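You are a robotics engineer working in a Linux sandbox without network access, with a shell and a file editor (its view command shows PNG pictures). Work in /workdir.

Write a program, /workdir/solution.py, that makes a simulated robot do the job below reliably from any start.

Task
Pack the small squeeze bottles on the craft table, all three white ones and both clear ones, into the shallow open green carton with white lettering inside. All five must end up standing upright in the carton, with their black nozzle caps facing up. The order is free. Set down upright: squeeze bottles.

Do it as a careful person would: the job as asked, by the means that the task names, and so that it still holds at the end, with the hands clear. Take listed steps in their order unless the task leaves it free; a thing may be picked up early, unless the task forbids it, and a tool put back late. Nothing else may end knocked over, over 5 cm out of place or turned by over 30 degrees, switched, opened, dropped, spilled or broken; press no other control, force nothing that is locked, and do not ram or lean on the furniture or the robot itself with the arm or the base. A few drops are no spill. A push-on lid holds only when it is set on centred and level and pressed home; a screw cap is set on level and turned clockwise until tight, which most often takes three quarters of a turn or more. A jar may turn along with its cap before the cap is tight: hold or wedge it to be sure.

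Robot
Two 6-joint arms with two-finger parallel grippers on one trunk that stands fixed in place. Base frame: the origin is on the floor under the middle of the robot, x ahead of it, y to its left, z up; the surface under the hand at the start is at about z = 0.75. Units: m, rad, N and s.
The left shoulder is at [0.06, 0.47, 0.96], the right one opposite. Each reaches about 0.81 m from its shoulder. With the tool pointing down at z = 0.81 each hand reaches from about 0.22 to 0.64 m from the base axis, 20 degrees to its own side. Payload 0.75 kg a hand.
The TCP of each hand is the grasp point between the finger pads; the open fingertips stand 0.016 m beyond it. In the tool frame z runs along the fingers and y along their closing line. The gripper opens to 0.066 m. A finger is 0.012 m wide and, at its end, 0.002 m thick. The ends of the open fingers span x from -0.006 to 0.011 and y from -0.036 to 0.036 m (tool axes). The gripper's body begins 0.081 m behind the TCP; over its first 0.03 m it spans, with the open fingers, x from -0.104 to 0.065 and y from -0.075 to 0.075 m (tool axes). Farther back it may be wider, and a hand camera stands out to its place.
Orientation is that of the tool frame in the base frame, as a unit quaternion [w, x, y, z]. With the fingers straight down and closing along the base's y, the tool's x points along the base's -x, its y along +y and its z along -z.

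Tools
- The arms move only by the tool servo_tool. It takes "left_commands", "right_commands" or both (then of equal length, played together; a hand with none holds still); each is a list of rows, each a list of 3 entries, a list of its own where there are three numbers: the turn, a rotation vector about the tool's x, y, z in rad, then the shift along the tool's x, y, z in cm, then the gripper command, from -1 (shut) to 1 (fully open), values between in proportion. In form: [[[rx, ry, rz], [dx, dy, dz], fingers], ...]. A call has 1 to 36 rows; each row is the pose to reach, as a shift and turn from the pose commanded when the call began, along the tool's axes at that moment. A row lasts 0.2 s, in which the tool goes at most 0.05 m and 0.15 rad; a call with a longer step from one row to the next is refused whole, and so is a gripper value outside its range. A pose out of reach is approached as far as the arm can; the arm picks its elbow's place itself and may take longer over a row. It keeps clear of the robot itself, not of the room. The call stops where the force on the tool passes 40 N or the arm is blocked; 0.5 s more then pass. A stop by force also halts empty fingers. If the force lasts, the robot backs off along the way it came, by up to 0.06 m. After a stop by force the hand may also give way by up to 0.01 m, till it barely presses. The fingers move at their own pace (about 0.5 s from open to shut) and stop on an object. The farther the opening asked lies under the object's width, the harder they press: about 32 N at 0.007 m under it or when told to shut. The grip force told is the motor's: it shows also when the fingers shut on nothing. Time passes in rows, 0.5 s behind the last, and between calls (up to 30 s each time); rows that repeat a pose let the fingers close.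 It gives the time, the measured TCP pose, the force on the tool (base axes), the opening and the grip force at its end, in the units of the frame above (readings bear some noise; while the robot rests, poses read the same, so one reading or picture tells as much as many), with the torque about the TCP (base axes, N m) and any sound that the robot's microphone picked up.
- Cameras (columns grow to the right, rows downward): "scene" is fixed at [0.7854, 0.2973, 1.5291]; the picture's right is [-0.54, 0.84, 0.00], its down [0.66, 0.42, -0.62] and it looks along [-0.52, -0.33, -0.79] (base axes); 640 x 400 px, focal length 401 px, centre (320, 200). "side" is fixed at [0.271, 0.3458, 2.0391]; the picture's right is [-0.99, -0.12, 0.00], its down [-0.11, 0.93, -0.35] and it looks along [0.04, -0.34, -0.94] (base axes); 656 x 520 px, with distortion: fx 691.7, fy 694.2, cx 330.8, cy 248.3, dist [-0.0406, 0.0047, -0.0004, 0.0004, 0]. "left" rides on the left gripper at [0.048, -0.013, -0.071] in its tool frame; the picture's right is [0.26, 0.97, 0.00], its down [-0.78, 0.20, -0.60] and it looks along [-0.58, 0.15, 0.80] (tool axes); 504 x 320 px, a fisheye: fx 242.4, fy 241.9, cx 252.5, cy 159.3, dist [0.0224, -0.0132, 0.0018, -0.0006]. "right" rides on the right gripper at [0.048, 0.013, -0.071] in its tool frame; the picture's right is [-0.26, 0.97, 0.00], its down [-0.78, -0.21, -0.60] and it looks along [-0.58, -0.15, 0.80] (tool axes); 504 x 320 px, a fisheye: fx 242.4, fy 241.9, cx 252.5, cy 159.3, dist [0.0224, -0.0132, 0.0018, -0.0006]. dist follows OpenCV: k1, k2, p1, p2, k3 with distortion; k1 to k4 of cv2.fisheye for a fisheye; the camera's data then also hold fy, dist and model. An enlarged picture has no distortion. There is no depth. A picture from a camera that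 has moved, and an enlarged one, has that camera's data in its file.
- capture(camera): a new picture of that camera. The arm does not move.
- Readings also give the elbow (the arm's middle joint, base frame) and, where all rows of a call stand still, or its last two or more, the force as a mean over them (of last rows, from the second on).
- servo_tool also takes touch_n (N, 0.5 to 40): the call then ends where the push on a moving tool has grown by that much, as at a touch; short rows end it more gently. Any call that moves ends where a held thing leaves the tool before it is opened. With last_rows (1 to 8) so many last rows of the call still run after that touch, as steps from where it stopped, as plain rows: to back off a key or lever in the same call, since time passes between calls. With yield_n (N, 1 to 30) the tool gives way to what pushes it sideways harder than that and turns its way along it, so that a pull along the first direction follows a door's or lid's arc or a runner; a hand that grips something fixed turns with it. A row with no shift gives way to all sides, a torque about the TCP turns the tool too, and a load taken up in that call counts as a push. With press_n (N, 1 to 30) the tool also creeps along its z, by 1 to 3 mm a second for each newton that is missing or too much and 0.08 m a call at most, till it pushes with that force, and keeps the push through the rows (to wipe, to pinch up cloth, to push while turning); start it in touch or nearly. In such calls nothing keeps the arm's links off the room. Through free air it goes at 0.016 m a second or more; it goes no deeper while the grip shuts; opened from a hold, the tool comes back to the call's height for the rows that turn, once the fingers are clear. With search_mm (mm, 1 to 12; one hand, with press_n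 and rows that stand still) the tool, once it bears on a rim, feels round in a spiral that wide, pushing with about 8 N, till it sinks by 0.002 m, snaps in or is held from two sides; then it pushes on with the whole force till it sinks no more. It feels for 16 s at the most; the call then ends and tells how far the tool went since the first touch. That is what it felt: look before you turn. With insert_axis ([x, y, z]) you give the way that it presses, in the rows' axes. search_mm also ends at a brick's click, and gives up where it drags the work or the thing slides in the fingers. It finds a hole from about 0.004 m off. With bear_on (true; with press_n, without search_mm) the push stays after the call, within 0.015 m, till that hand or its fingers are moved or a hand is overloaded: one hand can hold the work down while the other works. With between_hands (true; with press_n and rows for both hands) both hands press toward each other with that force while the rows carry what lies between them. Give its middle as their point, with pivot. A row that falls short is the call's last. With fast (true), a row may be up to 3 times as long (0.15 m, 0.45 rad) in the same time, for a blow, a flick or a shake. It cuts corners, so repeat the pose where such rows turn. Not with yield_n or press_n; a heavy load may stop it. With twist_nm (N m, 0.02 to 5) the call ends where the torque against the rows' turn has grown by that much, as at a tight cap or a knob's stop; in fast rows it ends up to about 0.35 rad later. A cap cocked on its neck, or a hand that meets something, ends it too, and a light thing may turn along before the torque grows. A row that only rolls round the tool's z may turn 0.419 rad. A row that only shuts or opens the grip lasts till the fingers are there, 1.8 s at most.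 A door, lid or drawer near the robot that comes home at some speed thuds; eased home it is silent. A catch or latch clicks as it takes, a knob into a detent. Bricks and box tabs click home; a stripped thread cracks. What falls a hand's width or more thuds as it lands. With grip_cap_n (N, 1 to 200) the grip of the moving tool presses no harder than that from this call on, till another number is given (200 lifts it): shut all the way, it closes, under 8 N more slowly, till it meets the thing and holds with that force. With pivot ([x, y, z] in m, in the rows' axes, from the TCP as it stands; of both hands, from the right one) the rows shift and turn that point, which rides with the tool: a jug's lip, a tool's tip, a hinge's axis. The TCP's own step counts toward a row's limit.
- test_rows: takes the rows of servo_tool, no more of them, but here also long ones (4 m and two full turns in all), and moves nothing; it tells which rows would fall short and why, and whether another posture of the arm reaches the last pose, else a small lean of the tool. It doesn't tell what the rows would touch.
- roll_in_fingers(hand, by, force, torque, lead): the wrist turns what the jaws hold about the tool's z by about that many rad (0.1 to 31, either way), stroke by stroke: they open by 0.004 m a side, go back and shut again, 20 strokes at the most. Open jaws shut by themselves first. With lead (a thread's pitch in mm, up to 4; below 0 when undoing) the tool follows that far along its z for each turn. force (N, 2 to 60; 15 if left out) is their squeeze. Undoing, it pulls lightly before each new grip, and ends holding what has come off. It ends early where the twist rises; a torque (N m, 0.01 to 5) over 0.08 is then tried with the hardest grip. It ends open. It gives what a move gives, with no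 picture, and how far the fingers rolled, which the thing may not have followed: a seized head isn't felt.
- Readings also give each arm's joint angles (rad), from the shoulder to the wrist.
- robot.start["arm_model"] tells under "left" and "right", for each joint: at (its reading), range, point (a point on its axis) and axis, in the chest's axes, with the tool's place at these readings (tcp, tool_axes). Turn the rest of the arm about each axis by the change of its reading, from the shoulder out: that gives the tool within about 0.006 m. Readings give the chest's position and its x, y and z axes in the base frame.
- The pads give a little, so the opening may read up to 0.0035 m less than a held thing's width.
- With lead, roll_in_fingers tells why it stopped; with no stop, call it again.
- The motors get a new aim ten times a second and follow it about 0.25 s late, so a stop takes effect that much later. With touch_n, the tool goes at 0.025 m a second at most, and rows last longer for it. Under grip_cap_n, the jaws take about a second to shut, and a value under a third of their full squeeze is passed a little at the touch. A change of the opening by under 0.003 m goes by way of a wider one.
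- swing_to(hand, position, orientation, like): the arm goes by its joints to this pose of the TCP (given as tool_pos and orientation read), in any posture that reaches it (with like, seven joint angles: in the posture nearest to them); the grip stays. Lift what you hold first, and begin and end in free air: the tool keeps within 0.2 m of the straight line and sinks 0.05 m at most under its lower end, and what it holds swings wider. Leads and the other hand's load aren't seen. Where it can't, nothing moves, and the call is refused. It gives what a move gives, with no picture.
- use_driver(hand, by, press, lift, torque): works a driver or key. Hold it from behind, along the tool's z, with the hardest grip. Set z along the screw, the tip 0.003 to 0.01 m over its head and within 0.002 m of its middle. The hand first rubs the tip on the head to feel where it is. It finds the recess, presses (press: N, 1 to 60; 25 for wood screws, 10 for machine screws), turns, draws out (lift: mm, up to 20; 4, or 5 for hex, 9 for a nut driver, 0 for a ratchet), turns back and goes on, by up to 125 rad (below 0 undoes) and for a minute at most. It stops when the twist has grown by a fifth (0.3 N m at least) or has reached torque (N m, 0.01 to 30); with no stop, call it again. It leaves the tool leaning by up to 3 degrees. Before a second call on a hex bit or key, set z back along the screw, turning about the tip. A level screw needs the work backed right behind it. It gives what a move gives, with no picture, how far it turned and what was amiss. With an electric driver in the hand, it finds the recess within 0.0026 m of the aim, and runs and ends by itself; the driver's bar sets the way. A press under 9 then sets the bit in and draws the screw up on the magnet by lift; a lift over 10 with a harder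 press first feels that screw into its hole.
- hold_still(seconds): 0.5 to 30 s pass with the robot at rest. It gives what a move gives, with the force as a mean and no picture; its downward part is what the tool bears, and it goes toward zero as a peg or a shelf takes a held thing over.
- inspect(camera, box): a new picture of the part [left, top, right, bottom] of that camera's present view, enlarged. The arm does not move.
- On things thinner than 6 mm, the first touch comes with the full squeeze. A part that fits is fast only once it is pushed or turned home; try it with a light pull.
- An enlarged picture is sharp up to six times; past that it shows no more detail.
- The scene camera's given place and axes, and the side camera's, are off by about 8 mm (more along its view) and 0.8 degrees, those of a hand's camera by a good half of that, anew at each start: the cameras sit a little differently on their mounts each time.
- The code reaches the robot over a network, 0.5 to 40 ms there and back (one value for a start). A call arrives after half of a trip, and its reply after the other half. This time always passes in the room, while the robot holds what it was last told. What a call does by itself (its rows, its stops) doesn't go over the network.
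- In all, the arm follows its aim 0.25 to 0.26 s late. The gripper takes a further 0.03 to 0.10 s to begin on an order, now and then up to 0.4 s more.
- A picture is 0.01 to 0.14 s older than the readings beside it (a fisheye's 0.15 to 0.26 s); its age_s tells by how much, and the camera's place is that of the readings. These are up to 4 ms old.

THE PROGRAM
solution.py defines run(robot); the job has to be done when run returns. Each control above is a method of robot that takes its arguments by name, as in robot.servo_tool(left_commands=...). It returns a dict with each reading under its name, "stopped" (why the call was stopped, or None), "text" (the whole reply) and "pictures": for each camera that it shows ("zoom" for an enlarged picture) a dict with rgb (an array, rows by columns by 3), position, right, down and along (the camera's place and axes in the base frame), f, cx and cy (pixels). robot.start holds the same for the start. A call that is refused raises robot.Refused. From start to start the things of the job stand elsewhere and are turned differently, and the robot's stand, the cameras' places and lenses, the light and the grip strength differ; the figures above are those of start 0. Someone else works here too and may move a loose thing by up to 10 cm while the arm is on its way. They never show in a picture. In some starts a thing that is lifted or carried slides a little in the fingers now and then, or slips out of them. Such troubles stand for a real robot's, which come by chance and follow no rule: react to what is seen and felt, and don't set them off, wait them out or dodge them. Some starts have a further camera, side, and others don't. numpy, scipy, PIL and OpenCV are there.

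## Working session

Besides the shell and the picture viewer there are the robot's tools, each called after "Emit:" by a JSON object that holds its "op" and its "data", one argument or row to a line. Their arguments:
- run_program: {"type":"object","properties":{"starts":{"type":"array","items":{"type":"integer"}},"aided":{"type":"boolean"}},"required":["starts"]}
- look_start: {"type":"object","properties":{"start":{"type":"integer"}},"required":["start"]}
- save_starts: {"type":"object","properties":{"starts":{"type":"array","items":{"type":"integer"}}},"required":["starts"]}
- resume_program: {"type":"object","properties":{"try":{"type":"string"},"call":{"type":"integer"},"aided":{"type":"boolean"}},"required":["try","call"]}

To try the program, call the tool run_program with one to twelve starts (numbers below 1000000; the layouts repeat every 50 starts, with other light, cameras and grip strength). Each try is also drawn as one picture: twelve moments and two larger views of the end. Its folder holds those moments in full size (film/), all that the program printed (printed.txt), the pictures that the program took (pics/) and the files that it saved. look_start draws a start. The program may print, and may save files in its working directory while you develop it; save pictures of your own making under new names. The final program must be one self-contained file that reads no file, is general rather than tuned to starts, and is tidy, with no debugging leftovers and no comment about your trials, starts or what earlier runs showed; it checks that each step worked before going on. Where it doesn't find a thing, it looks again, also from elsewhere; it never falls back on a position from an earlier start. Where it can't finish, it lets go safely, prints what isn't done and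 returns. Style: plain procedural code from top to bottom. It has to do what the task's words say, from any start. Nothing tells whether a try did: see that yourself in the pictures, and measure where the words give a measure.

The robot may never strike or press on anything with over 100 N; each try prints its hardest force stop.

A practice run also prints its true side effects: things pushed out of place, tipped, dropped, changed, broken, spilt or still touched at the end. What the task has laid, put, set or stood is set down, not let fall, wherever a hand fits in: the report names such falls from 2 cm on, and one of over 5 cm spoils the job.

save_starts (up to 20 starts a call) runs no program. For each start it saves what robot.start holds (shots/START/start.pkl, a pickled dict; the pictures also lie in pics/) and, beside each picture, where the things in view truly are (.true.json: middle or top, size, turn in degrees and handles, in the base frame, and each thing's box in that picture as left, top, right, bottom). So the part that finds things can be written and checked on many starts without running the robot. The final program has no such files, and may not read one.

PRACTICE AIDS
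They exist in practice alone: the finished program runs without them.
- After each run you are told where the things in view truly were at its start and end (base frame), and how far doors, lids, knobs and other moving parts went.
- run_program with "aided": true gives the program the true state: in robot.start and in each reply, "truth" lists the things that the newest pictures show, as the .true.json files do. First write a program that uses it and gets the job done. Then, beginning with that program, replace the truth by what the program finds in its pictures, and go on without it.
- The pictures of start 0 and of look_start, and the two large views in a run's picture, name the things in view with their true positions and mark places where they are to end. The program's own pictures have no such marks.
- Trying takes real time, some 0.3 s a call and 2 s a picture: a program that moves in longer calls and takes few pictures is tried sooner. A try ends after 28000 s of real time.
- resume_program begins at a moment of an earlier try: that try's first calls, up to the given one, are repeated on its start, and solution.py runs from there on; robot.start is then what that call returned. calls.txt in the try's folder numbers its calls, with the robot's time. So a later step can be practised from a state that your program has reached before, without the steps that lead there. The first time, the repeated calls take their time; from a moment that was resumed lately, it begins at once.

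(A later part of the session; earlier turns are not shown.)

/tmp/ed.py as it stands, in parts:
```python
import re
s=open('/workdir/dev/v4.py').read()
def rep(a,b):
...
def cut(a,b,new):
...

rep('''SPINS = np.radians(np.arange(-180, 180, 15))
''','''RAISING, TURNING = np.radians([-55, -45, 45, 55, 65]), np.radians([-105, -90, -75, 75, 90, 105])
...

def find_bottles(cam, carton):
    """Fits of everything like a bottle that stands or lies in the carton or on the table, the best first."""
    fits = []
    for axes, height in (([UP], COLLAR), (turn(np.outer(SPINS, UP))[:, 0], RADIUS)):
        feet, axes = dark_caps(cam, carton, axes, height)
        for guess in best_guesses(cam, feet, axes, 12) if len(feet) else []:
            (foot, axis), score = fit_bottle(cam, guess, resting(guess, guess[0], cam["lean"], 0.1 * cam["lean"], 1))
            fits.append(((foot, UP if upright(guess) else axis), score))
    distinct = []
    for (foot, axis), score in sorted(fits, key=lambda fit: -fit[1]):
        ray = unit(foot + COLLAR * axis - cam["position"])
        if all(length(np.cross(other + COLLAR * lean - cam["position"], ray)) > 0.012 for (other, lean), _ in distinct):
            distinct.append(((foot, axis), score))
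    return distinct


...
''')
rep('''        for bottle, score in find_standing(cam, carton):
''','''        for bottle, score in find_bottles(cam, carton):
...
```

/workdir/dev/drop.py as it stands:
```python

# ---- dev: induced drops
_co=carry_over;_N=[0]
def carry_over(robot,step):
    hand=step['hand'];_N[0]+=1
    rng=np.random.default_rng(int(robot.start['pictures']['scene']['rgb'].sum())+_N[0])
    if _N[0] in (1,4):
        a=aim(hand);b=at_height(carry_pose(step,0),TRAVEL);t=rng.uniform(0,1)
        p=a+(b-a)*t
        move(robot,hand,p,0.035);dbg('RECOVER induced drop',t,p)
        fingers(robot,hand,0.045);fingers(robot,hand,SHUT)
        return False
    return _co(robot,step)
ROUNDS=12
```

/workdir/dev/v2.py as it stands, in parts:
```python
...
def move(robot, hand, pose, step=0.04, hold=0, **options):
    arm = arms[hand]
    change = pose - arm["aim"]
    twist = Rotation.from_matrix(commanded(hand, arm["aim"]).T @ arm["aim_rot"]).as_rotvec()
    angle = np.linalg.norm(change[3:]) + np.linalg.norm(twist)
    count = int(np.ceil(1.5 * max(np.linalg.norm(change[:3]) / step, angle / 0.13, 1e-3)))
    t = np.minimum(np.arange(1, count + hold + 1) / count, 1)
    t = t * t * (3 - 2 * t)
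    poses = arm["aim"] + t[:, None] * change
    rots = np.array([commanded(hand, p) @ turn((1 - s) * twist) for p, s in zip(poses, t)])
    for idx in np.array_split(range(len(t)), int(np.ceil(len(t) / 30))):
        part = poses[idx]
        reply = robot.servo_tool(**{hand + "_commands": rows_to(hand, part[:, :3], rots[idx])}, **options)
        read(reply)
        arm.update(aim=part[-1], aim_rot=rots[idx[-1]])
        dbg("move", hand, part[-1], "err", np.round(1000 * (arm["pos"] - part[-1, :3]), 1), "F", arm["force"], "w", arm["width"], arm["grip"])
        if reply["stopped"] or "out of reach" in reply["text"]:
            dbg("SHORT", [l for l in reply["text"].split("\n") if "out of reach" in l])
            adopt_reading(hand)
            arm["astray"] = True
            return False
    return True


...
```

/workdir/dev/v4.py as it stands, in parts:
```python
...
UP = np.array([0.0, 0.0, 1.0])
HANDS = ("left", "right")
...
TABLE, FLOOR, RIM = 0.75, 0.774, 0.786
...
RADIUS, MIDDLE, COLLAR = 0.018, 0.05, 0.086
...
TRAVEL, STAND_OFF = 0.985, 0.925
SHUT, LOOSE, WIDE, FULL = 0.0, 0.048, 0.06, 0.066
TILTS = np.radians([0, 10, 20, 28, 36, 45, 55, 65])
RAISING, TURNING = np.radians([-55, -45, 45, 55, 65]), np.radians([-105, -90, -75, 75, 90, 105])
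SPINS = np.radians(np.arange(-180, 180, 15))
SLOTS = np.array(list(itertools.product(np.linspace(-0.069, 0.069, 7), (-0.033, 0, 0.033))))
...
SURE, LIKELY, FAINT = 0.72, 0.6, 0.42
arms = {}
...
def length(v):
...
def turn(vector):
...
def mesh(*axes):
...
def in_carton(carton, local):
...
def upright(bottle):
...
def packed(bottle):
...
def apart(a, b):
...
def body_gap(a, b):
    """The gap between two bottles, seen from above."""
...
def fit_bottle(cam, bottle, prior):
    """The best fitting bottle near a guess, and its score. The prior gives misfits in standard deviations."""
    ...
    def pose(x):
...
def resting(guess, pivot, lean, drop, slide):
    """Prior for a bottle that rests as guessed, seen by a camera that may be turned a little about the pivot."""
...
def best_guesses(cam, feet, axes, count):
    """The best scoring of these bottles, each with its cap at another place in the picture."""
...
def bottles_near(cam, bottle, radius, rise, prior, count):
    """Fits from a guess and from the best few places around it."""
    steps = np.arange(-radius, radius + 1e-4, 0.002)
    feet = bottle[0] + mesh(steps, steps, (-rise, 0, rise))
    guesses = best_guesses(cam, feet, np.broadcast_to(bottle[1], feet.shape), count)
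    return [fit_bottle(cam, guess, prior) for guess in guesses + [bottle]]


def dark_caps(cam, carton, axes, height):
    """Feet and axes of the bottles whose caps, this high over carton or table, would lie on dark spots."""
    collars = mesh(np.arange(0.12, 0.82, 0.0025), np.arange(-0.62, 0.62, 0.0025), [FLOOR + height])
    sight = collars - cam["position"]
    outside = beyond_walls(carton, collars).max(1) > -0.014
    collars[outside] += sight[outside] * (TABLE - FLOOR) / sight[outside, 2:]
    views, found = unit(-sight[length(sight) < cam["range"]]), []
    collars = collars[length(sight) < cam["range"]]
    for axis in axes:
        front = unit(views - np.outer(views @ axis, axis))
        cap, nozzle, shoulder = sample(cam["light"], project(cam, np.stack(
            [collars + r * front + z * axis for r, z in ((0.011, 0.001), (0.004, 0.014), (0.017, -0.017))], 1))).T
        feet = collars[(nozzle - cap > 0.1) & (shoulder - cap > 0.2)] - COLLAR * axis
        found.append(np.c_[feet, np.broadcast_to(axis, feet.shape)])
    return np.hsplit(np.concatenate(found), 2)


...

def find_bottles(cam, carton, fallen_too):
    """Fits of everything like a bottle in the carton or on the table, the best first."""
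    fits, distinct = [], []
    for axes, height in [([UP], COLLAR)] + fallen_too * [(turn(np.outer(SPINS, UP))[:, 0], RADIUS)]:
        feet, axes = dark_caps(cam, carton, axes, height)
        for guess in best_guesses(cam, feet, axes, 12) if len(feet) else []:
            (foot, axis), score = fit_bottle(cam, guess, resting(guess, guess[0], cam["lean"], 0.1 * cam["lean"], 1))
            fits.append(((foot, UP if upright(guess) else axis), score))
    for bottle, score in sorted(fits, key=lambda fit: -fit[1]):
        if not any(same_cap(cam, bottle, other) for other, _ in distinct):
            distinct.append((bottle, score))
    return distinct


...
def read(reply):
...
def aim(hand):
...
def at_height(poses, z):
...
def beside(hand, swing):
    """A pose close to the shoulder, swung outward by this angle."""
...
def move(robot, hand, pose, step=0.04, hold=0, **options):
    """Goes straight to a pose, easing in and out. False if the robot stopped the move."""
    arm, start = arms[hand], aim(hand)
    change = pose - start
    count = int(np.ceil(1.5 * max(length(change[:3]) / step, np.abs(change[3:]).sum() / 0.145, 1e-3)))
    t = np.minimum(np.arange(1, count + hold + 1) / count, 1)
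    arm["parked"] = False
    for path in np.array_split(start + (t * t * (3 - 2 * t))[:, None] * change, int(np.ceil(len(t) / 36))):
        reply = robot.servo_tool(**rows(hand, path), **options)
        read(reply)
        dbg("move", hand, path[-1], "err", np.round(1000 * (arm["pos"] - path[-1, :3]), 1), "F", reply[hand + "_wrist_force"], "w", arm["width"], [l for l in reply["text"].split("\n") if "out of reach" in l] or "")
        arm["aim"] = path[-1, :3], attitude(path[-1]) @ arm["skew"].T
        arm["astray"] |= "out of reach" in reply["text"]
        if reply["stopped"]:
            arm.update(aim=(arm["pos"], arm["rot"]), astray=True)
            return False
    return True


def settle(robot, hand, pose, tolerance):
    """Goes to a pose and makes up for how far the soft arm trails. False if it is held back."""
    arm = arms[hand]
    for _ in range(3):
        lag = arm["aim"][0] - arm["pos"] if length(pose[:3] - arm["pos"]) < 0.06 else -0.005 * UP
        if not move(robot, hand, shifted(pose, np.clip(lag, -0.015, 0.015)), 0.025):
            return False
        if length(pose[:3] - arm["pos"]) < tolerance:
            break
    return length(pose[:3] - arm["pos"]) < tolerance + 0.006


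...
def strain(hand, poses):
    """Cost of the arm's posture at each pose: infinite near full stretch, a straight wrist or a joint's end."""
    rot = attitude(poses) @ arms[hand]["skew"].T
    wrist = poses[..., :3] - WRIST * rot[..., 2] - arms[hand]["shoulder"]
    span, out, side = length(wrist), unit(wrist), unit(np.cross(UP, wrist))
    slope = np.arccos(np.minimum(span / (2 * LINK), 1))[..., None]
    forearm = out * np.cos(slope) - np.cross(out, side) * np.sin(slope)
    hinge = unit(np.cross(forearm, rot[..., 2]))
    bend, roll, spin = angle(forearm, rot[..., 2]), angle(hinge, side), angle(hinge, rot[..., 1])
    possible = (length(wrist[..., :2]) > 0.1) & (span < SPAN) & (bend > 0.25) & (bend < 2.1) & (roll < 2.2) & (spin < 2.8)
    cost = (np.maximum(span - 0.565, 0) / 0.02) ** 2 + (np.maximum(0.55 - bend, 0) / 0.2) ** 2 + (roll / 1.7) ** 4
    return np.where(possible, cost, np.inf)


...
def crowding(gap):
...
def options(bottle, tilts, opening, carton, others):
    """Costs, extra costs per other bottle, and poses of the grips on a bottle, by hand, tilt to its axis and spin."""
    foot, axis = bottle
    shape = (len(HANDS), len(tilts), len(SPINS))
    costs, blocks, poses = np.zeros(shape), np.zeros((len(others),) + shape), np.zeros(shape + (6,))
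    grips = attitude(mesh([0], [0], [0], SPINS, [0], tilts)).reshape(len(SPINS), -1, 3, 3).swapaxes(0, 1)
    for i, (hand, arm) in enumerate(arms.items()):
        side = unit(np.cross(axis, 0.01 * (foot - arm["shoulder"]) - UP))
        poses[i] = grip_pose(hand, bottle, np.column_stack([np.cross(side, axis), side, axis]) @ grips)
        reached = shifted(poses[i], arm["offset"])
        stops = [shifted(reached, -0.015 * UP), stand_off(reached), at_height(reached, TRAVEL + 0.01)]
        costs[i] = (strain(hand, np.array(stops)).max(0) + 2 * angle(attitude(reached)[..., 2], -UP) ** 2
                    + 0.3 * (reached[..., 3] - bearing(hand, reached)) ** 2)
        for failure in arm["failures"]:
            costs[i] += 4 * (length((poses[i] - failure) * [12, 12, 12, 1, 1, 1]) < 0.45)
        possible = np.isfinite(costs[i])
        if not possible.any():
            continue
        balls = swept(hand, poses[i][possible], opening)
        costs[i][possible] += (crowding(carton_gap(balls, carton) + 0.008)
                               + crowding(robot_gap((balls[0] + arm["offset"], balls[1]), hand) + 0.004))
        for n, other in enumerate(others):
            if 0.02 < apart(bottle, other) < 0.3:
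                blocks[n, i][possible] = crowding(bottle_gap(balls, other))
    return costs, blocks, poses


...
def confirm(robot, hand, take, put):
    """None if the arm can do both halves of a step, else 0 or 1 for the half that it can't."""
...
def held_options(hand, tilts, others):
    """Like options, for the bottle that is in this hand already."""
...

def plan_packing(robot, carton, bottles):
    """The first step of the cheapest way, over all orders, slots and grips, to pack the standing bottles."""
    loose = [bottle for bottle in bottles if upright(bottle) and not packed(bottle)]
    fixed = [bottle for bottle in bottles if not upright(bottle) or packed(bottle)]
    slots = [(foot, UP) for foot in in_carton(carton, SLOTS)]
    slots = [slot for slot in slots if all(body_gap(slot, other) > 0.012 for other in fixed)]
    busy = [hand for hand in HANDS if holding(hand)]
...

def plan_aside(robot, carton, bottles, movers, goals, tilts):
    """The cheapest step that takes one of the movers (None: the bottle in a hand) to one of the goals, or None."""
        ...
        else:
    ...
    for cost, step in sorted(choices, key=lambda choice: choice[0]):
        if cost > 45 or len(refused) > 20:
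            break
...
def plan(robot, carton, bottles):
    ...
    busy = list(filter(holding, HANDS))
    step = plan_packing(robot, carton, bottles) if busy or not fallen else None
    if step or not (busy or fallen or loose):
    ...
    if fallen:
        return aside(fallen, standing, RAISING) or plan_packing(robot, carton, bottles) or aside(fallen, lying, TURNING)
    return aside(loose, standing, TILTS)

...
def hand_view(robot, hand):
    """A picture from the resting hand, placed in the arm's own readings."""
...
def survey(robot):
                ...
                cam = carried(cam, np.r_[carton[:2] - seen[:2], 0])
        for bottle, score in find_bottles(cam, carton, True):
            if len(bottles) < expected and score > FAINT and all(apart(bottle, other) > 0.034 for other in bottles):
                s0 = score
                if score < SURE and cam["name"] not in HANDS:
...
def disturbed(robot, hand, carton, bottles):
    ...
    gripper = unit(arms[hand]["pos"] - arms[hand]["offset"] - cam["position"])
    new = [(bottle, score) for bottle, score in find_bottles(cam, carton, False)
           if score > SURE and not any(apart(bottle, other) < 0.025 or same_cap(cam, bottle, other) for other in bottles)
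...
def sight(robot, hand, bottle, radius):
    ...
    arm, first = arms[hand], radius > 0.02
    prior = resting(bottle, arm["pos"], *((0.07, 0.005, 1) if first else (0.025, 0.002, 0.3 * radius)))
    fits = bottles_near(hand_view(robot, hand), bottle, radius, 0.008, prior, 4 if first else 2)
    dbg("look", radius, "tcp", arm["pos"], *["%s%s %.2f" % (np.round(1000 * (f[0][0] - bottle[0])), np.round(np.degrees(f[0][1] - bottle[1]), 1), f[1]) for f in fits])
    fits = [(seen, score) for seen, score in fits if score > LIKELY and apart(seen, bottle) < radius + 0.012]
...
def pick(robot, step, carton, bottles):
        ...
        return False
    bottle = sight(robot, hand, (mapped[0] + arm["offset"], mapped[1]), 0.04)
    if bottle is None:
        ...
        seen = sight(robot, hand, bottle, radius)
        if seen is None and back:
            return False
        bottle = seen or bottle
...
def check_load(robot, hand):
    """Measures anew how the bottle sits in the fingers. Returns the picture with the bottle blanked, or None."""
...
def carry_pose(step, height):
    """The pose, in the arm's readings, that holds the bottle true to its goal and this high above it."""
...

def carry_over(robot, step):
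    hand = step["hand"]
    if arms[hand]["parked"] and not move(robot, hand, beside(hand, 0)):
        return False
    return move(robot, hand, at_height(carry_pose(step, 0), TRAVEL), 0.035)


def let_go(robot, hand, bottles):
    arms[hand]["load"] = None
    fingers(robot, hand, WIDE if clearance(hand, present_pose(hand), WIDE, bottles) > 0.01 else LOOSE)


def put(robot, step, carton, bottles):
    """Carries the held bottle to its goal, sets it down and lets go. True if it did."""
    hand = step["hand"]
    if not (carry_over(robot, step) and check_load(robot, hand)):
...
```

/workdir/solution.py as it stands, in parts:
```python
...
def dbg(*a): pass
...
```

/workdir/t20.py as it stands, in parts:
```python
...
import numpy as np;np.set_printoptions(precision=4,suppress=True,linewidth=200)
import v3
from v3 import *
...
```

```bash
cd /workdir && cat > /tmp/ed3.py <<'EOF'
exec(open('/tmp/ed.py').read().split("rep('''SPINS")[0])
rep('''        arm["astray"] |= "out of reach" in reply["text"]
        if reply["stopped"]:
            arm.update(aim=(arm["pos"], arm["rot"]), astray=True)
            return False
''','''        if reply["stopped"] or "out of reach" in reply["text"]:
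            arm.update(aim=(arm["pos"], arm["rot"]), astray=True)
            return not reply["stopped"] and length(pose[:3] - arm["pos"]) < 0.02
''')
rep('np.clip(lag, -0.015, 0.015)','np.clip(lag, -0.015, [0.015, 0.015, 0.03])')
rep('span - 0.565','span - 0.555')
rep('np.radians([-105, -90, -75, 75, 90, 105])','np.radians([75, 90, 105])')
rep('''            costs[i] += 4 * (length((poses[i] - failure) * [12, 12, 12, 1, 1, 1]) < 0.45)
''','''            change = poses[i] - failure
            costs[i] += 3 * (length(change * [12, 12, 12, 1, 1, 1]) < 0.45) + (length(change[..., :3]) < 0.04)
''')
# pitch families
cut('def find_bottles(','    for bottle, score in sorted(fits, key','''def find_bottles(cam, carton, slopes=()):
    """Fits of everything like a bottle that stands, or has fallen and lies at one of the slopes; the best first."""
    fits, distinct = [], []
    fallen = [turn(np.outer(SPINS, UP)) @ [np.cos(slope), 0, np.sin(slope)] for slope in slopes]
    for axes in [UP[None]] + fallen:
        feet, axes = dark_caps(cam, carton, axes)
        for guess in best_guesses(cam, feet, axes, 12) if len(feet) else []:
            (foot, axis), score = fit_bottle(cam, guess, resting(guess, guess[0], cam["lean"], 0.1 * cam["lean"], 1))
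            fits.append(((foot, UP), score) if upright(guess) else ((foot, axis), score - 0.1 * abs(axis[2])))
''')
rep('''def dark_caps(cam, carton, axes, height):
    """Feet and axes of the bottles whose caps, this high over carton or table, would lie on dark spots."""
''','''def dark_caps(cam, carton, axes):
    """Feet and axes of the bottles, resting in the carton or on the table, whose caps would lie on dark spots."""
    height = COLLAR * axes[0, 2] + RADIUS * length(axes[0, :2])
''')
rep('''        for bottle, score in find_bottles(cam, carton, True):
''','''        fits = find_bottles(cam, carton)
        if sum(score > SURE for _, score in fits) < expected or any(arm["failures"] for arm in arms.values()):
            fits = find_bottles(cam, carton, SLOPES)
        for bottle, score in fits:
''')
rep('''            if len(bottles) < expected and score > FAINT and all(apart(bottle, other) > 0.034 for other in bottles):
''','''            promising = score > (FAINT if upright(bottle) else LIKELY)
            if len(bottles) < expected and promising and all(apart(bottle, other) > 0.034 for other in bottles):
''')
rep('find_bottles(cam, carton, False)','find_bottles(cam, carton)')
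rep('''HANDY = ''','''SLOPES = (0, 0.28, 0.55)
HANDY = ''')
rep('mesh(steps, steps, (-rise, 0, rise))','mesh(steps, steps, np.linspace(-rise, rise, 5))')
rep('''    prior = resting(bottle, arm["pos"], *((0.07, 0.005, 1) if first else (0.025, 0.002, 0.3 * radius)))
    fits = bottles_near(hand_view(robot, hand), bottle, radius, 0.008, prior, 4 if first else 2)
''','''    prior = resting(bottle, arm["pos"], *((0.07, 0.008, 1) if first else (0.025, 0.002, 0.3 * radius)))
    fits = bottles_near(hand_view(robot, hand), bottle, radius, radius / 2, prior, 4 if first else 2)
''')
rep('mapped[1]), 0.04)','mapped[1]), 0.05)')
rep('''        if seen is None and back:
''','''        if seen is None and back and upright(bottle):
''')

cut('def plan_packing(','def plan_aside(','''def plan_packing(robot, carton, bottles, misplaced=None):
    """The first step of the cheapest way, over all orders, slots and grips, to pack the standing bottles."""
    loose = [bottle for bottle in bottles if upright(bottle) and (bottle is misplaced or not packed(bottle))]
    fixed = [bottle for bottle in bottles if not any(bottle is other for other in loose)]
    slots = [(foot, UP) for foot in in_carton(carton, SLOTS)]
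    slots = [slot for slot in slots if all(body_gap(slot, other) > 0.012 for other in fixed)]
    busy = list(filter(holding, HANDS))
    spots = [(arms[hand]["pos"], UP) for hand in busy] + loose + slots + fixed
    first_slot, first_fixed = len(busy) + len(loose), len(spots) - len(fixed)
    table = ([held_options(hand, TILTS, spots) for hand in busy] + [options(b, TILTS, WIDE, carton, spots) for b in loose]
             + [options(slot, TILTS, LOOSE, carton, spots) for slot in slots])
    gaps = np.array([[body_gap(a, b) for b in spots] for a in spots])

    @functools.lru_cache(None)
    def ways(spot, present):
        costs, blocks, _ = table[spot]
        costs = costs + blocks[list(present)].sum(0)
        if spot >= first_slot:
            costs = costs + crowding(gaps[spot, list(present)] - 0.004).sum()
        return costs.min(2), costs.argmin(2)

    @functools.lru_cache(None)
    def best(left, filled):
        total, choice = LEFT_OUT * len(left), None
        taken = filled + tuple(range(first_fixed, len(spots)))
        for bottle in left[:1] if left and left[0] < len(busy) else left:
            rest = tuple(n for n in left if n != bottle)
            take, take_spin = ways(bottle, rest + taken)
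            for slot in range(first_slot, first_fixed):
                if filled and gaps[slot, list(filled)].min() < 0.016:
                    continue
                put, put_spin = ways(slot, tuple(n for n in rest if gaps[slot, n] < 0.16) + taken)
                i, j = divmod((take + put).argmin(), len(TILTS))
                cost = take[i, j] + put[i, j]
                if cost < min(total, TOO_COSTLY):
                    cost += best(rest, tuple(sorted(filled + (slot,))))[0]
                    if cost < total:
                        total, choice = cost, ((bottle, (i, j, take_spin[i, j])), (slot, (i, j, put_spin[i, j])))
        return total, choice

    for _ in range(20):
        total, choice = best(tuple(range(first_slot)), ())
        if choice is None:
            break
        hand = HANDS[choice[0][1][0]]
        take, put = (table[spot][2][way] for spot, way in choice)
        dbg("plan", total, hand, take, put)
        fault = confirm(robot, hand, take, put)
        if fault is None:
            return dict(hand=hand, bottle=spots[choice[0][0]], take=take, goal=spots[choice[1][0]], put=put, total=total)
        spot, way = choice[fault]
        table[spot][0][way] = np.inf
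        ways.cache_clear()
        best.cache_clear()
    return None


def plan_room(robot, carton, bottles):
    """Like plan_packing, but moves a packed bottle too if that lets more of the others in."""
    step = plan_packing(robot, carton, bottles)
    waiting = sum(upright(bottle) and not packed(bottle) for bottle in bottles) + sum(map(holding, HANDS))
    total = step["total"] if step else LEFT_OUT * waiting
    if total < LEFT_OUT:
        return step
    others = [plan_packing(robot, carton, bottles, bottle) for bottle in filter(packed, bottles)]
    return min([other for other in others if other and other["total"] < total - TOO_COSTLY],
               key=lambda other: other["total"], default=step)


''')
rep('cost > 45 or','cost > TOO_COSTLY or')
rep('''HANDY = ''','''TOO_COSTLY, LEFT_OUT = 45.0, 250.0
HANDY = ''')
rep('step = plan_packing(robot, carton, bottles) if busy','step = plan_room(robot, carton, bottles) if busy')
rep('RAISING) or plan_packing(','RAISING) or plan_room(')
rep('return aside(loose, standing, TILTS)','return aside([bottle for bottle in loose if length(bottle[0][:2] - HANDY) > 0.15], standing, TILTS)')

cut('def carry_over(','def let_go(','''def carry_over(robot, step):
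    """Takes the held bottle to above its goal, high enough to pass over the others."""
    hand = step["hand"]
    if arms[hand]["parked"] and not move(robot, hand, beside(hand, 0)):
        return False
    if not check_load(robot, hand):
        return False
    over = carry_pose(step, 0)
    height = max(TRAVEL, over[2] + FLOOR + 0.145 - step["goal"][0][2])
    if arms[hand]["pos"][2] < height - 0.01 and not settle(robot, hand, at_height(aim(hand), height), 0.01):
        return False
    return move(robot, hand, at_height(over, height), 0.035)


''')
open('/workdir/dev/v4.py','w').write(s)
EOF
python3 /tmp/ed3.py
sed -e 's/import v3/import v4/; s/from v3/from v4/; s/v3.dbg/v4.dbg/; s/find_standing/find_bottles/' t20.py > t31.py
(python3 t31.py 0 1 2 3 4 5 6 7 8 9 > /tmp/o1 & python3 t31.py 10 11 12 13 14 15 16 17 18 19 > /tmp/o2; wait); cat /tmp/o1 /tmp/o2 | sed -E 's/\[[^]]*\] cost/cost/'
```

```text
0 0.2 0.4 0.5 [ -1. -10.] 0.89 cost 13.9 l36(2.2s) l20(0.7s) r45(0.4s) r45(0.2s) r36(0.1s) 5
1 0.1 0.3 0.6 [-16.   9.] 0.90 cost 23.9 l65(1.7s) l45(0.5s) r55(0.2s) l36(0.1s) r36(0.0s) 5
2 0.1 0.4 0.6 [-1. 10.] 0.94 cost 7.1 r36(3.1s) r20(1.3s) l36(0.7s) r10(0.5s) l28(0.0s) 5
3 0.2 0.4 1.0 [-6.  4.] 0.94 cost 8.4 r36(2.8s) l36(1.1s) r28(0.9s) r10(0.3s) l28(0.1s) 5
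4 0.2 0.3 0.5 [-2. -8.] 0.93 cost 17.6 l36(2.9s) r55(0.7s) r36(0.3s) r36(0.1s) l36(0.0s) 5
5 0.2 0.3 0.8 [-6. -1.] 0.88 cost 11.9 r45(2.3s) l36(0.9s) r36(0.5s) l28(0.2s) l20(0.1s) 5
6 0.1 0.3 0.9 [-11.   6.] 0.79 cost 5.5 l28(3.2s) l10(1.2s) r36(0.6s) r20(0.3s) l20(0.1s) 5
7 0.1 0.3 0.7 [17.  3.] 0.96 cost 6.0 l28(3.2s) l10(1.4s) l0(0.6s) r36(0.3s) r28(0.1s) 5
8 0.1 0.2 0.9 [-8.  8.] 0.89 cost 13.7 l45(2.2s) l36(0.5s) l36(0.2s) l28(0.1s) r45(0.1s) 5
9 0.1 0.3 0.6 [9. 7.] 0.93 cost 3.8 r20(5.2s) l10(2.2s) l10(1.0s) r36(0.6s) r10(0.2s) 5
10 0.1 0.3 0.8 [-1. -6.] 0.82 cost 6.4 l10(3.6s) l10(1.7s) l28(1.2s) l0(0.5s) r36(0.1s) 5
11 0.2 0.3 0.6 [4. 3.] 0.64 cost 9.2 l36(2.9s) l20(0.9s) r36(0.3s) l20(0.1s) r36(0.1s) 5
12 0.1 0.3 0.9 [  5. -14.] 0.91 cost 8.8 r36(2.5s) r20(1.1s) r20(0.7s) l36(0.3s) l36(0.2s) 5
13 0.3 0.6 1.5 [21. -6.] 0.86 cost 9.8 r45(2.8s) l36(1.3s) r28(0.3s) l28(0.2s) l20(0.1s) 5
14 0.1 0.4 0.5 [-1.  1.] 0.97 cost 4.8 l28(3.4s) r28(1.1s) l10(0.8s) l0(0.4s) l10(0.2s) 5
15 0.2 0.3 0.7 [21. -9.] 0.94 cost 7.4 l28(3.3s) l10(1.3s) r36(0.5s) r36(0.2s) l0(0.1s) 5
16 0.1 0.4 0.7 [15. -8.] 0.83 cost 9.0 l45(3.0s) l20(1.3s) l10(0.6s) r28(0.4s) r36(0.1s) 5
17 0.1 0.3 0.8 [-15. -13.] 0.73 cost 14.2 l45(2.5s) l36(0.8s) r45(0.3s) r36(0.1s) l28(0.0s) 5
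18 0.3 0.5 1.5 [18.  3.] 0.85 cost 4.7 l28(3.4s) l10(1.3s) l10(0.5s) l20(0.1s) r36(0.0s) 5
19 0.1 0.4 0.7 [  0. -19.] 0.90 cost 9.9 l36(2.3s) r36(0.9s) l28(0.3s) r36(0.2s) r20(0.1s) 5
```

```bash
cd /workdir && sed -i 's/ways(slot, tuple(n for n in rest if gaps\[slot, n\] < 0.16) + taken)/ways(slot, rest + taken)/' dev/v4.py && python3 t31.py 9 1 | sed -E 's/\[[^]]*\] cost/cost/'; sed -i 's/ROUNDS=12/ROUNDS=16/; s/in (1,4)/in (2,5)/' dev/drop.py; cat dev/v4.py dev/drop.py dev/wrap.py > solution.py; python3 -c "import solution"
```

```text
9 0.2 0.4 0.6 [9. 7.] 0.93 cost 3.8 r20(4.4s) l10(2.0s) l10(0.9s) r36(0.6s) r10(0.2s) 5
1 0.1 0.3 0.6 [-16.   9.] 0.90 cost 23.9 l65(1.9s) l45(0.5s) r55(0.2s) l36(0.1s) r36(0.0s) 5
```

Emit:
{"op": "run_program", "data": {
  "starts": [200,202,206,201,209,211,213,215],
  "aided": true
}}

```text
start 200: the program ran to its end; ended at 827 s after 491 calls; force stops 0; side effects: dropper tipped; dropper was dropped, not set down; medium was dropped, not set down; clear squeeze bottle was let fall 17 cm into its place; picture: runs/012_start200/film.png
truly, at the start (base frame, m): white squeeze bottle middle [0.418, -0.248, 0.794], turned -172.0 degrees; green paint carton middle [0.548, 0.026, 0.768], turned 95.0 degrees; clear squeeze bottle middle [0.414, 0.125, 0.794], turned -29.0 degrees; white squeeze bottle middle [0.277, -0.226, 0.794], turned 92.0 degrees; white squeeze bottle middle [0.31, 0.067, 0.794], turned 116.0 degrees; clear squeeze bottle middle [0.42, -0.159, 0.794], turned 145.0 degrees; nozzle cap middle [0.31, 0.067, 0.85], turned 116.0 degrees; nozzle cap middle [0.418, -0.248, 0.85], turned -172.0 degrees; nozzle cap middle [0.414, 0.125, 0.85], turned -29.0 degrees; nozzle cap middle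 [0.42, -0.159, 0.85], turned 145.0 degrees; dial middle [0.5, -0.47, 0.798], turned to 0.0 degrees (shut 0.0, open 355.0); nozzle cap middle [0.277, -0.226, 0.85], turned 92.0 degrees; spare palette middle [0.555, -0.315, 0.756], turned 180.0 degrees; bottle cap middle [0.673, -0.464, 0.945], turned 170.0 degrees; kitchen timer middle [0.5, -0.47, 0.767], turned -90.0 degrees; green soda bottle middle [0.673, -0.464, 0.849], turned 170.0 degrees
truly, at the end (base frame, m): white squeeze bottle middle [0.516, 0.027, 0.818], turned -20.0 degrees; green paint carton middle [0.549, 0.026, 0.768], turned 95.0 degrees; clear squeeze bottle middle [0.543, 0.104, 0.791], turned 111.0 degrees; white squeeze bottle middle [0.528, -0.043, 0.818], turned -125.0 degrees; white squeeze bottle middle [0.583, 0.083, 0.818], turned 111.0 degrees; clear squeeze bottle middle [0.594, -0.033, 0.818], turned 77.0 degrees; stoneware jar middle [0.505, -0.62, 0.802], turned -180.0 degrees
truly, parts that move: dial turns from 0 (shut) to 355 (open) degrees: 0 at the start, 0 to 0 on the way, 0 at the end; dryer switch slides from 0 (shut) to 12 (open) mm: -0 at the start, -0 to -0 on the way, -0 at the end
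Not done: 4 of 5 bottles stand in the carton; 0 stand outside it, 1 lie on their side and 0 were not seen.

start 202: the program ran to its end; ended at 595 s after 375 calls; force stops 0; side effects: medium was dropped, not set down; dropper was dropped, not set down; picture: runs/012_start202/film.png
truly, at the start (base frame, m): white squeeze bottle middle [0.382, -0.232, 0.794], turned -59.0 degrees; green paint carton middle [0.467, -0.065, 0.768], turned -17.0 degrees; clear squeeze bottle middle [0.538, 0.223, 0.794], turned 118.0 degrees; white squeeze bottle middle [0.263, -0.127, 0.794], turned 14.0 degrees; white squeeze bottle middle [0.295, 0.32, 0.794], turned -78.0 degrees; clear squeeze bottle middle [0.296, -0.064, 0.794], turned 22.0 degrees; nozzle cap middle [0.263, -0.127, 0.85], turned 14.0 degrees; nozzle cap middle [0.296, -0.064, 0.85], turned 22.0 degrees; nozzle cap middle [0.382, -0.232, 0.85], turned -59.0 degrees; nozzle cap middle [0.295, 0.32, 0.85], turned -78.0 degrees; nozzle cap middle [0.538, 0.223, 0.85], turned 118.0 degrees; spare palette middle [0.505, -0.265, 0.756], turned 180.0 degrees; work card middle [0.48, 0.32, 0.75], turned -90.0 degrees; dial middle [0.45, -0.42, 0.798], turned to 0.0 degrees (shut 0.0, open 355.0); rubber stamp middle [0.59, 0.3, 0.786], turned -90.0 degrees; kitchen timer middle [0.45, -0.42, 0.767], turned -90.0 degrees
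truly, at the end (base frame, m): white squeeze bottle middle [0.525, -0.125, 0.818], turned -95.0 degrees; green paint carton middle [0.47, -0.069, 0.768], turned -19.0 degrees; clear squeeze bottle middle [0.416, -0.016, 0.818], turned 58.0 degrees; white squeeze bottle middle [0.543, -0.057, 0.818], turned -52.0 degrees; white squeeze bottle middle [0.478, -0.042, 0.818], turned -34.0 degrees; clear squeeze bottle middle [0.393, -0.083, 0.818], turned -134.0 degrees; stoneware jar middle [0.455, -0.57, 0.802], turned 180.0 degrees; used round brush middle [0.209, -1.051, 0.841], turned -180.0 degrees
truly, parts that move: dial turns from 0 (shut) to 355 (open) degrees: 0 at the start, 0 to 0 on the way, 0 at the end; dryer switch slides from 0 (shut) to 12 (open) mm: -0 at the start, -0 to -0 on the way, -0 at the end
All 5 bottles stand upright in the carton.

start 206: the program ran to its end; ended at 550 s after 346 calls; force stops 0; side effects: medium was dropped, not set down; medium was dropped, not set down; picture: runs/012_start206/film.png
truly, at the start (base frame, m): white squeeze bottle middle [0.382, -0.237, 0.794], turned -180.0 degrees; green paint carton middle [0.45, 0.041, 0.768], turned -132.0 degrees; clear squeeze bottle middle [0.39, 0.337, 0.794], turned 134.0 degrees; white squeeze bottle middle [0.327, -0.131, 0.794], turned 3.0 degrees; white squeeze bottle middle [0.276, 0.295, 0.794], turned -150.0 degrees; clear squeeze bottle middle [0.243, -0.04, 0.794], turned 65.0 degrees; nozzle cap middle [0.276, 0.295, 0.85], turned -150.0 degrees; nozzle cap middle [0.39, 0.337, 0.85], turned 134.0 degrees; nozzle cap middle [0.327, -0.131, 0.85], turned 3.0 degrees; nozzle cap middle [0.243, -0.04, 0.85], turned 65.0 degrees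; nozzle cap middle [0.382, -0.237, 0.85], turned -180.0 degrees; work card middle [0.48, 0.32, 0.75], turned -90.0 degrees; rubber stamp middle [0.59, 0.3, 0.786], turned -90.0 degrees; hair dryer cord middle [0.554, 0.44, 0.769]; hair dryer plug middle [0.475, 0.55, 0.802], turned 0.0 degrees; blue ink pad middle [0.632, 0.195, 0.756], turned -90.0 degrees
truly, at the end (base frame, m): white squeeze bottle middle [0.387, 0.016, 0.818], turned -96.0 degrees; green paint carton middle [0.451, 0.04, 0.768], turned -132.0 degrees; clear squeeze bottle middle [0.49, 0.102, 0.818], turned 10.0 degrees; white squeeze bottle middle [0.432, -0.03, 0.818], turned -126.0 degrees; white squeeze bottle middle [0.441, 0.064, 0.818], turned 138.0 degrees; clear squeeze bottle middle [0.496, 0.044, 0.818], turned 150.0 degrees; stoneware jar middle [0.455, -0.57, 0.802], turned 180.0 degrees; hair dryer plug middle [0.475, 0.55, 0.802], turned 0.0 degrees; used round brush middle [0.209, -1.051, 0.841], turned -180.0 degrees; dial middle [0.45, -0.42, 0.798], turned to 0.0 degrees (shut 0.0, open 355.0)
truly, parts that move: dial turns from 0 (shut) to 355 (open) degrees: 0 at the start, 0 to 0 on the way, 0 at the end; dryer switch slides from 0 (shut) to 12 (open) mm: -0 at the start, -0 to -0 on the way, -0 at the end; dryer fan turns from 0 (shut) to 360 (open) degrees: -0.1 at the start, -0.1 to -0.1 on the way, -0.1 at the end
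All 5 bottles stand upright in the carton.

start 201: the program ran to its end; ended at 733 s after 451 calls; force stops 0; side effects: medium was dropped, not set down; picture: runs/012_start201/film.png
truly, at the start (base frame, m): white squeeze bottle middle [0.635, -0.096, 0.794], turned -8.0 degrees; green paint carton middle [0.592, 0.023, 0.768], turned -177.0 degrees; clear squeeze bottle middle [0.417, 0.172, 0.794], turned 51.0 degrees; white squeeze bottle middle [0.271, -0.206, 0.794], turned 6.0 degrees; white squeeze bottle middle [0.3, 0.167, 0.794], turned 119.0 degrees; clear squeeze bottle middle [0.419, 0.002, 0.794], turned -5.0 degrees; nozzle cap middle [0.417, 0.172, 0.85], turned 51.0 degrees; nozzle cap middle [0.3, 0.167, 0.85], turned 119.0 degrees; nozzle cap middle [0.271, -0.206, 0.85], turned 6.0 degrees; nozzle cap middle [0.419, 0.002, 0.85], turned -5.0 degrees; work card middle [0.58, 0.32, 0.75], turned -90.0 degrees; nozzle cap middle [0.635, -0.096, 0.85], turned -8.0 degrees; rubber stamp middle [0.69, 0.3, 0.786], turned -90.0 degrees; blue ink pad middle [0.732, 0.195, 0.756], turned -90.0 degrees; spare palette middle [0.605, -0.265, 0.756], turned 180.0 degrees; hair dryer cord middle [0.654, 0.44, 0.769]
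truly, at the end (base frame, m): white squeeze bottle middle [0.521, 0.048, 0.818], turned -27.0 degrees; green paint carton middle [0.593, 0.022, 0.768], turned -177.0 degrees; clear squeeze bottle middle [0.657, 0.062, 0.818], turned 119.0 degrees; white squeeze bottle middle [0.544, -0.009, 0.818], turned -68.0 degrees; white squeeze bottle middle [0.589, -0.011, 0.818], turned -159.0 degrees; clear squeeze bottle middle [0.59, 0.052, 0.818], turned 42.0 degrees
truly, parts that move: dryer switch slides from 0 (shut) to 12 (open) mm: -0 at the start, -0 to -0 on the way, -0 at the end; dial turns from 0 (shut) to 355 (open) degrees: 0 at the start, 0 to 0 on the way, 0 at the end
All 5 bottles stand upright in the carton.

start 209: the program ran to its end; ended at 1117 s after 500 calls; force stops 0; side effects: spilled 41 ml or g; spilled 5 ml, which were soaked up; dropper was dropped, not set down; something was spilt; clear squeeze bottle was let fall 16 cm into its place; picture: runs/012_start209/film.png
truly, at the start (base frame, m): white squeeze bottle middle [0.524, -0.017, 0.794], turned 45.0 degrees; green paint carton middle [0.332, 0.056, 0.768], turned -90.0 degrees; clear squeeze bottle middle [0.504, 0.18, 0.794], turned -100.0 degrees; white squeeze bottle middle [0.506, -0.142, 0.794], turned 144.0 degrees; white squeeze bottle middle [0.376, 0.244, 0.794], turned -167.0 degrees; clear squeeze bottle middle [0.251, -0.143, 0.794], turned -63.0 degrees; nozzle cap middle [0.376, 0.244, 0.85], turned -167.0 degrees; nozzle cap middle [0.504, 0.18, 0.85], turned -100.0 degrees; nozzle cap middle [0.251, -0.143, 0.85], turned -63.0 degrees; nozzle cap middle [0.506, -0.142, 0.85], turned 144.0 degrees; nozzle cap middle [0.524, -0.017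, 0.85], turned 45.0 degrees; work card middle [0.53, 0.32, 0.75], turned -90.0 degrees; rubber stamp middle [0.64, 0.3, 0.786], turned -90.0 degrees; spare palette middle [0.555, -0.265, 0.756], turned 180.0 degrees; blue ink pad middle [0.682, 0.195, 0.756], turned -90.0 degrees; dial middle [0.5, -0.42, 0.798], turned to 0.0 degrees (shut 0.0, open 355.0)
truly, at the end (base frame, m): white squeeze bottle middle [0.524, -0.017, 0.794], turned 45.0 degrees; green paint carton middle [0.334, 0.058, 0.768], turned -91.0 degrees; clear squeeze bottle middle [0.504, 0.18, 0.794], turned -100.0 degrees; white squeeze bottle middle [0.511, -0.131, 0.794], turned 137.0 degrees; white squeeze bottle middle [0.456, 0.295, 0.794], turned -169.0 degrees; clear squeeze bottle middle [0.372, 0.009, 0.818], turned 176.0 degrees; stoneware jar middle [0.505, -0.57, 0.802], turned 180.0 degrees; hair dryer plug middle [0.525, 0.55, 0.802], turned 0.0 degrees; used round brush middle [0.259, -1.051, 0.841], turned -180.0 degrees
truly, parts that move: dial turns from 0 (shut) to 355 (open) degrees: 0 at the start, 0 to 0 on the way, 0 at the end; dryer switch slides from 0 (shut) to 12 (open) mm: -0 at the start, -0 to -0 on the way, -0 at the end; dryer fan turns from 0 (shut) to 360 (open) degrees: -0.1 at the start, -0.1 to -0.1 on the way, -0.1 at the end
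Not done: 1 of 5 bottles stand in the carton; 3 stand outside it, 0 lie on their side and 1 were not seen.

start 211: the program ran to its end; ended at 450 s after 291 calls; force stops 0; side effects: medium tipped; medium was dropped, not set down; white squeeze bottle was let fall 19 cm into its place; picture: runs/012_start211/film.png
truly, at the start (base frame, m): white squeeze bottle middle [0.443, -0.202, 0.794], turned 133.0 degrees; green paint carton middle [0.509, 0.059, 0.768], turned 64.0 degrees; clear squeeze bottle middle [0.434, 0.309, 0.794], turned 20.0 degrees; white squeeze bottle middle [0.326, -0.128, 0.794], turned -106.0 degrees; white squeeze bottle middle [0.324, 0.166, 0.794], turned -161.0 degrees; clear squeeze bottle middle [0.419, -0.12, 0.794], turned 39.0 degrees; nozzle cap middle [0.326, -0.128, 0.85], turned -106.0 degrees; nozzle cap middle [0.419, -0.12, 0.85], turned 39.0 degrees; nozzle cap middle [0.324, 0.166, 0.85], turned -161.0 degrees; nozzle cap middle [0.443, -0.202, 0.85], turned 133.0 degrees; nozzle cap middle [0.434, 0.309, 0.85], turned 20.0 degrees; work card middle [0.58, 0.32, 0.75], turned -90.0 degrees; spare palette middle [0.605, -0.265, 0.756], turned 180.0 degrees; rubber stamp middle [0.69, 0.3, 0.786], turned -90.0 degrees; dial middle [0.55, -0.42, 0.798], turned to 0.0 degrees (shut 0.0, open 355.0); kitchen timer middle [0.55, -0.42, 0.767], turned -90.0 degrees
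truly, at the end (base frame, m): white squeeze bottle middle [0.534, 0.011, 0.818], turned -154.0 degrees; green paint carton middle [0.513, 0.067, 0.768], turned 63.0 degrees; clear squeeze bottle middle [0.512, 0.118, 0.818], turned -7.0 degrees; white squeeze bottle middle [0.554, 0.066, 0.818], turned -94.0 degrees; white squeeze bottle middle [0.462, 0.178, 0.768], turned -42.0 degrees; clear squeeze bottle middle [0.458, 0.022, 0.818], turned -52.0 degrees; used round brush middle [0.309, -1.051, 0.841], turned -180.0 degrees
truly, parts that move: dial turns from 0 (shut) to 355 (open) degrees: 0 at the start, 0 to 0 on the way, 0 at the end
Not done: 4 of 5 bottles stand in the carton; 0 stand outside it, 1 lie on their side and 0 were not seen.

start 213: the program ran to its end; ended at 436 s after 289 calls; force stops 0; side effects: dropper was dropped, not set down; medium was dropped, not set down; picture: runs/012_start213/film.png
truly, at the start (base frame, m): white squeeze bottle middle [0.386, -0.183, 0.794], turned -66.0 degrees; green paint carton middle [0.514, 0.01, 0.768], turned 111.0 degrees; clear squeeze bottle middle [0.385, 0.282, 0.794], turned 143.0 degrees; white squeeze bottle middle [0.361, -0.112, 0.794], turned -141.0 degrees; white squeeze bottle middle [0.318, 0.36, 0.794], turned -78.0 degrees; clear squeeze bottle middle [0.251, 0.054, 0.794], turned 131.0 degrees; nozzle cap middle [0.361, -0.112, 0.85], turned -141.0 degrees; nozzle cap middle [0.386, -0.183, 0.85], turned -66.0 degrees; nozzle cap middle [0.385, 0.282, 0.85], turned 143.0 degrees; nozzle cap middle [0.318, 0.36, 0.85], turned -78.0 degrees; nozzle cap middle [0.251, 0.054, 0.85], turned 132.0 degrees; work card middle [0.53, 0.32, 0.75], turned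 -90.0 degrees; spare palette middle [0.555, -0.265, 0.756], turned 180.0 degrees; rubber stamp middle [0.64, 0.3, 0.786], turned -90.0 degrees; dial middle [0.5, -0.42, 0.798], turned to 0.0 degrees (shut 0.0, open 355.0); hair dryer cord middle [0.604, 0.44, 0.769]
truly, at the end (base frame, m): white squeeze bottle middle [0.575, -0.038, 0.818], turned -143.0 degrees; green paint carton middle [0.515, 0.01, 0.768], turned 111.0 degrees; clear squeeze bottle middle [0.468, 0.058, 0.818], turned -166.0 degrees; white squeeze bottle middle [0.483, 0.004, 0.818], turned -162.0 degrees; white squeeze bottle middle [0.533, 0.061, 0.818], turned -33.0 degrees; clear squeeze bottle middle [0.509, -0.062, 0.818], turned 104.0 degrees; stoneware jar middle [0.505, -0.57, 0.802], turned -180.0 degrees; hair dryer plug middle [0.525, 0.55, 0.802], turned 0.0 degrees
truly, parts that move: dial turns from 0 (shut) to 355 (open) degrees: 0 at the start, 0 to 0 on the way, 0 at the end; dryer fan turns from 0 (shut) to 360 (open) degrees: -0.1 at the start, -0.1 to -0.1 on the way, -0.1 at the end; dryer switch slides from 0 (shut) to 12 (open) mm: -0 at the start, -0 to -0 on the way, -0 at the end
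All 5 bottles stand upright in the carton.

start 215: the program ran to its end; ended at 360 s after 215 calls; force stops 0; side effects: medium tipped; dropper was dropped, not set down; medium was dropped, not set down; white squeeze bottle was let fall 17 cm into its place; clear squeeze bottle was let fall 12 cm into its place; picture: runs/012_start215/film.png
truly, at the start (base frame, m): white squeeze bottle middle [0.445, -0.087, 0.794], turned 43.0 degrees; green paint carton middle [0.455, 0.086, 0.768], turned 124.0 degrees; clear squeeze bottle middle [0.274, 0.254, 0.794], turned -109.0 degrees; white squeeze bottle middle [0.371, -0.136, 0.794], turned -102.0 degrees; white squeeze bottle middle [0.274, 0.369, 0.794], turned 98.0 degrees; clear squeeze bottle middle [0.234, -0.029, 0.794], turned 31.0 degrees; nozzle cap middle [0.234, -0.029, 0.85], turned 31.0 degrees; nozzle cap middle [0.371, -0.136, 0.85], turned -102.0 degrees; nozzle cap middle [0.445, -0.087, 0.85], turned 43.0 degrees; nozzle cap middle [0.274, 0.254, 0.85], turned -109.0 degrees; nozzle cap middle [0.274, 0.369, 0.85], turned 98.0 degrees; work card middle [0.48, 0.37, 0.75], turned -90.0 degrees; spare palette middle [0.505, -0.215, 0.756], turned 180.0 degrees; rubber stamp middle [0.59, 0.35, 0.786], turned -90.0 degrees; blue ink pad middle [0.632, 0.245, 0.756], turned -90.0 degrees; hair dryer cord middle [0.554, 0.49, 0.769]
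truly, at the end (base frame, m): white squeeze bottle middle [0.514, 0.027, 0.792], turned -57.0 degrees; green paint carton middle [0.455, 0.085, 0.768], turned 124.0 degrees; clear squeeze bottle middle [0.393, 0.122, 0.818], turned -140.0 degrees; white squeeze bottle middle [0.443, 0.162, 0.818], turned -167.0 degrees; white squeeze bottle middle [0.511, 0.067, 0.818], turned 136.0 degrees; clear squeeze bottle middle [0.431, 0.098, 0.818], turned -4.0 degrees; used round brush middle [0.209, -1.001, 0.841], turned -180.0 degrees; hair dryer plug middle [0.475, 0.6, 0.802], turned 0.0 degrees; used flat brush middle [0.205, -1.01, 0.846], turned 180.0 degrees; stoneware jar middle [0.455, -0.52, 0.802], turned 180.0 degrees; used filbert brush middle [0.212, -1.019, 0.836], turned 180.0 degrees; brown brush pot middle [0.23, -1.01, 0.802], turned 180.0 degrees
truly, parts that move: dial turns from 0 (shut) to 355 (open) degrees: 0 at the start, 0 to 0 on the way, 0 at the end; dryer switch slides from 0 (shut) to 12 (open) mm: -0 at the start, -0 to -0 on the way, -0 at the end
Not done: 4 of 5 bottles stand in the carton; 0 stand outside it, 1 lie on their side and 0 were not seen.
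```

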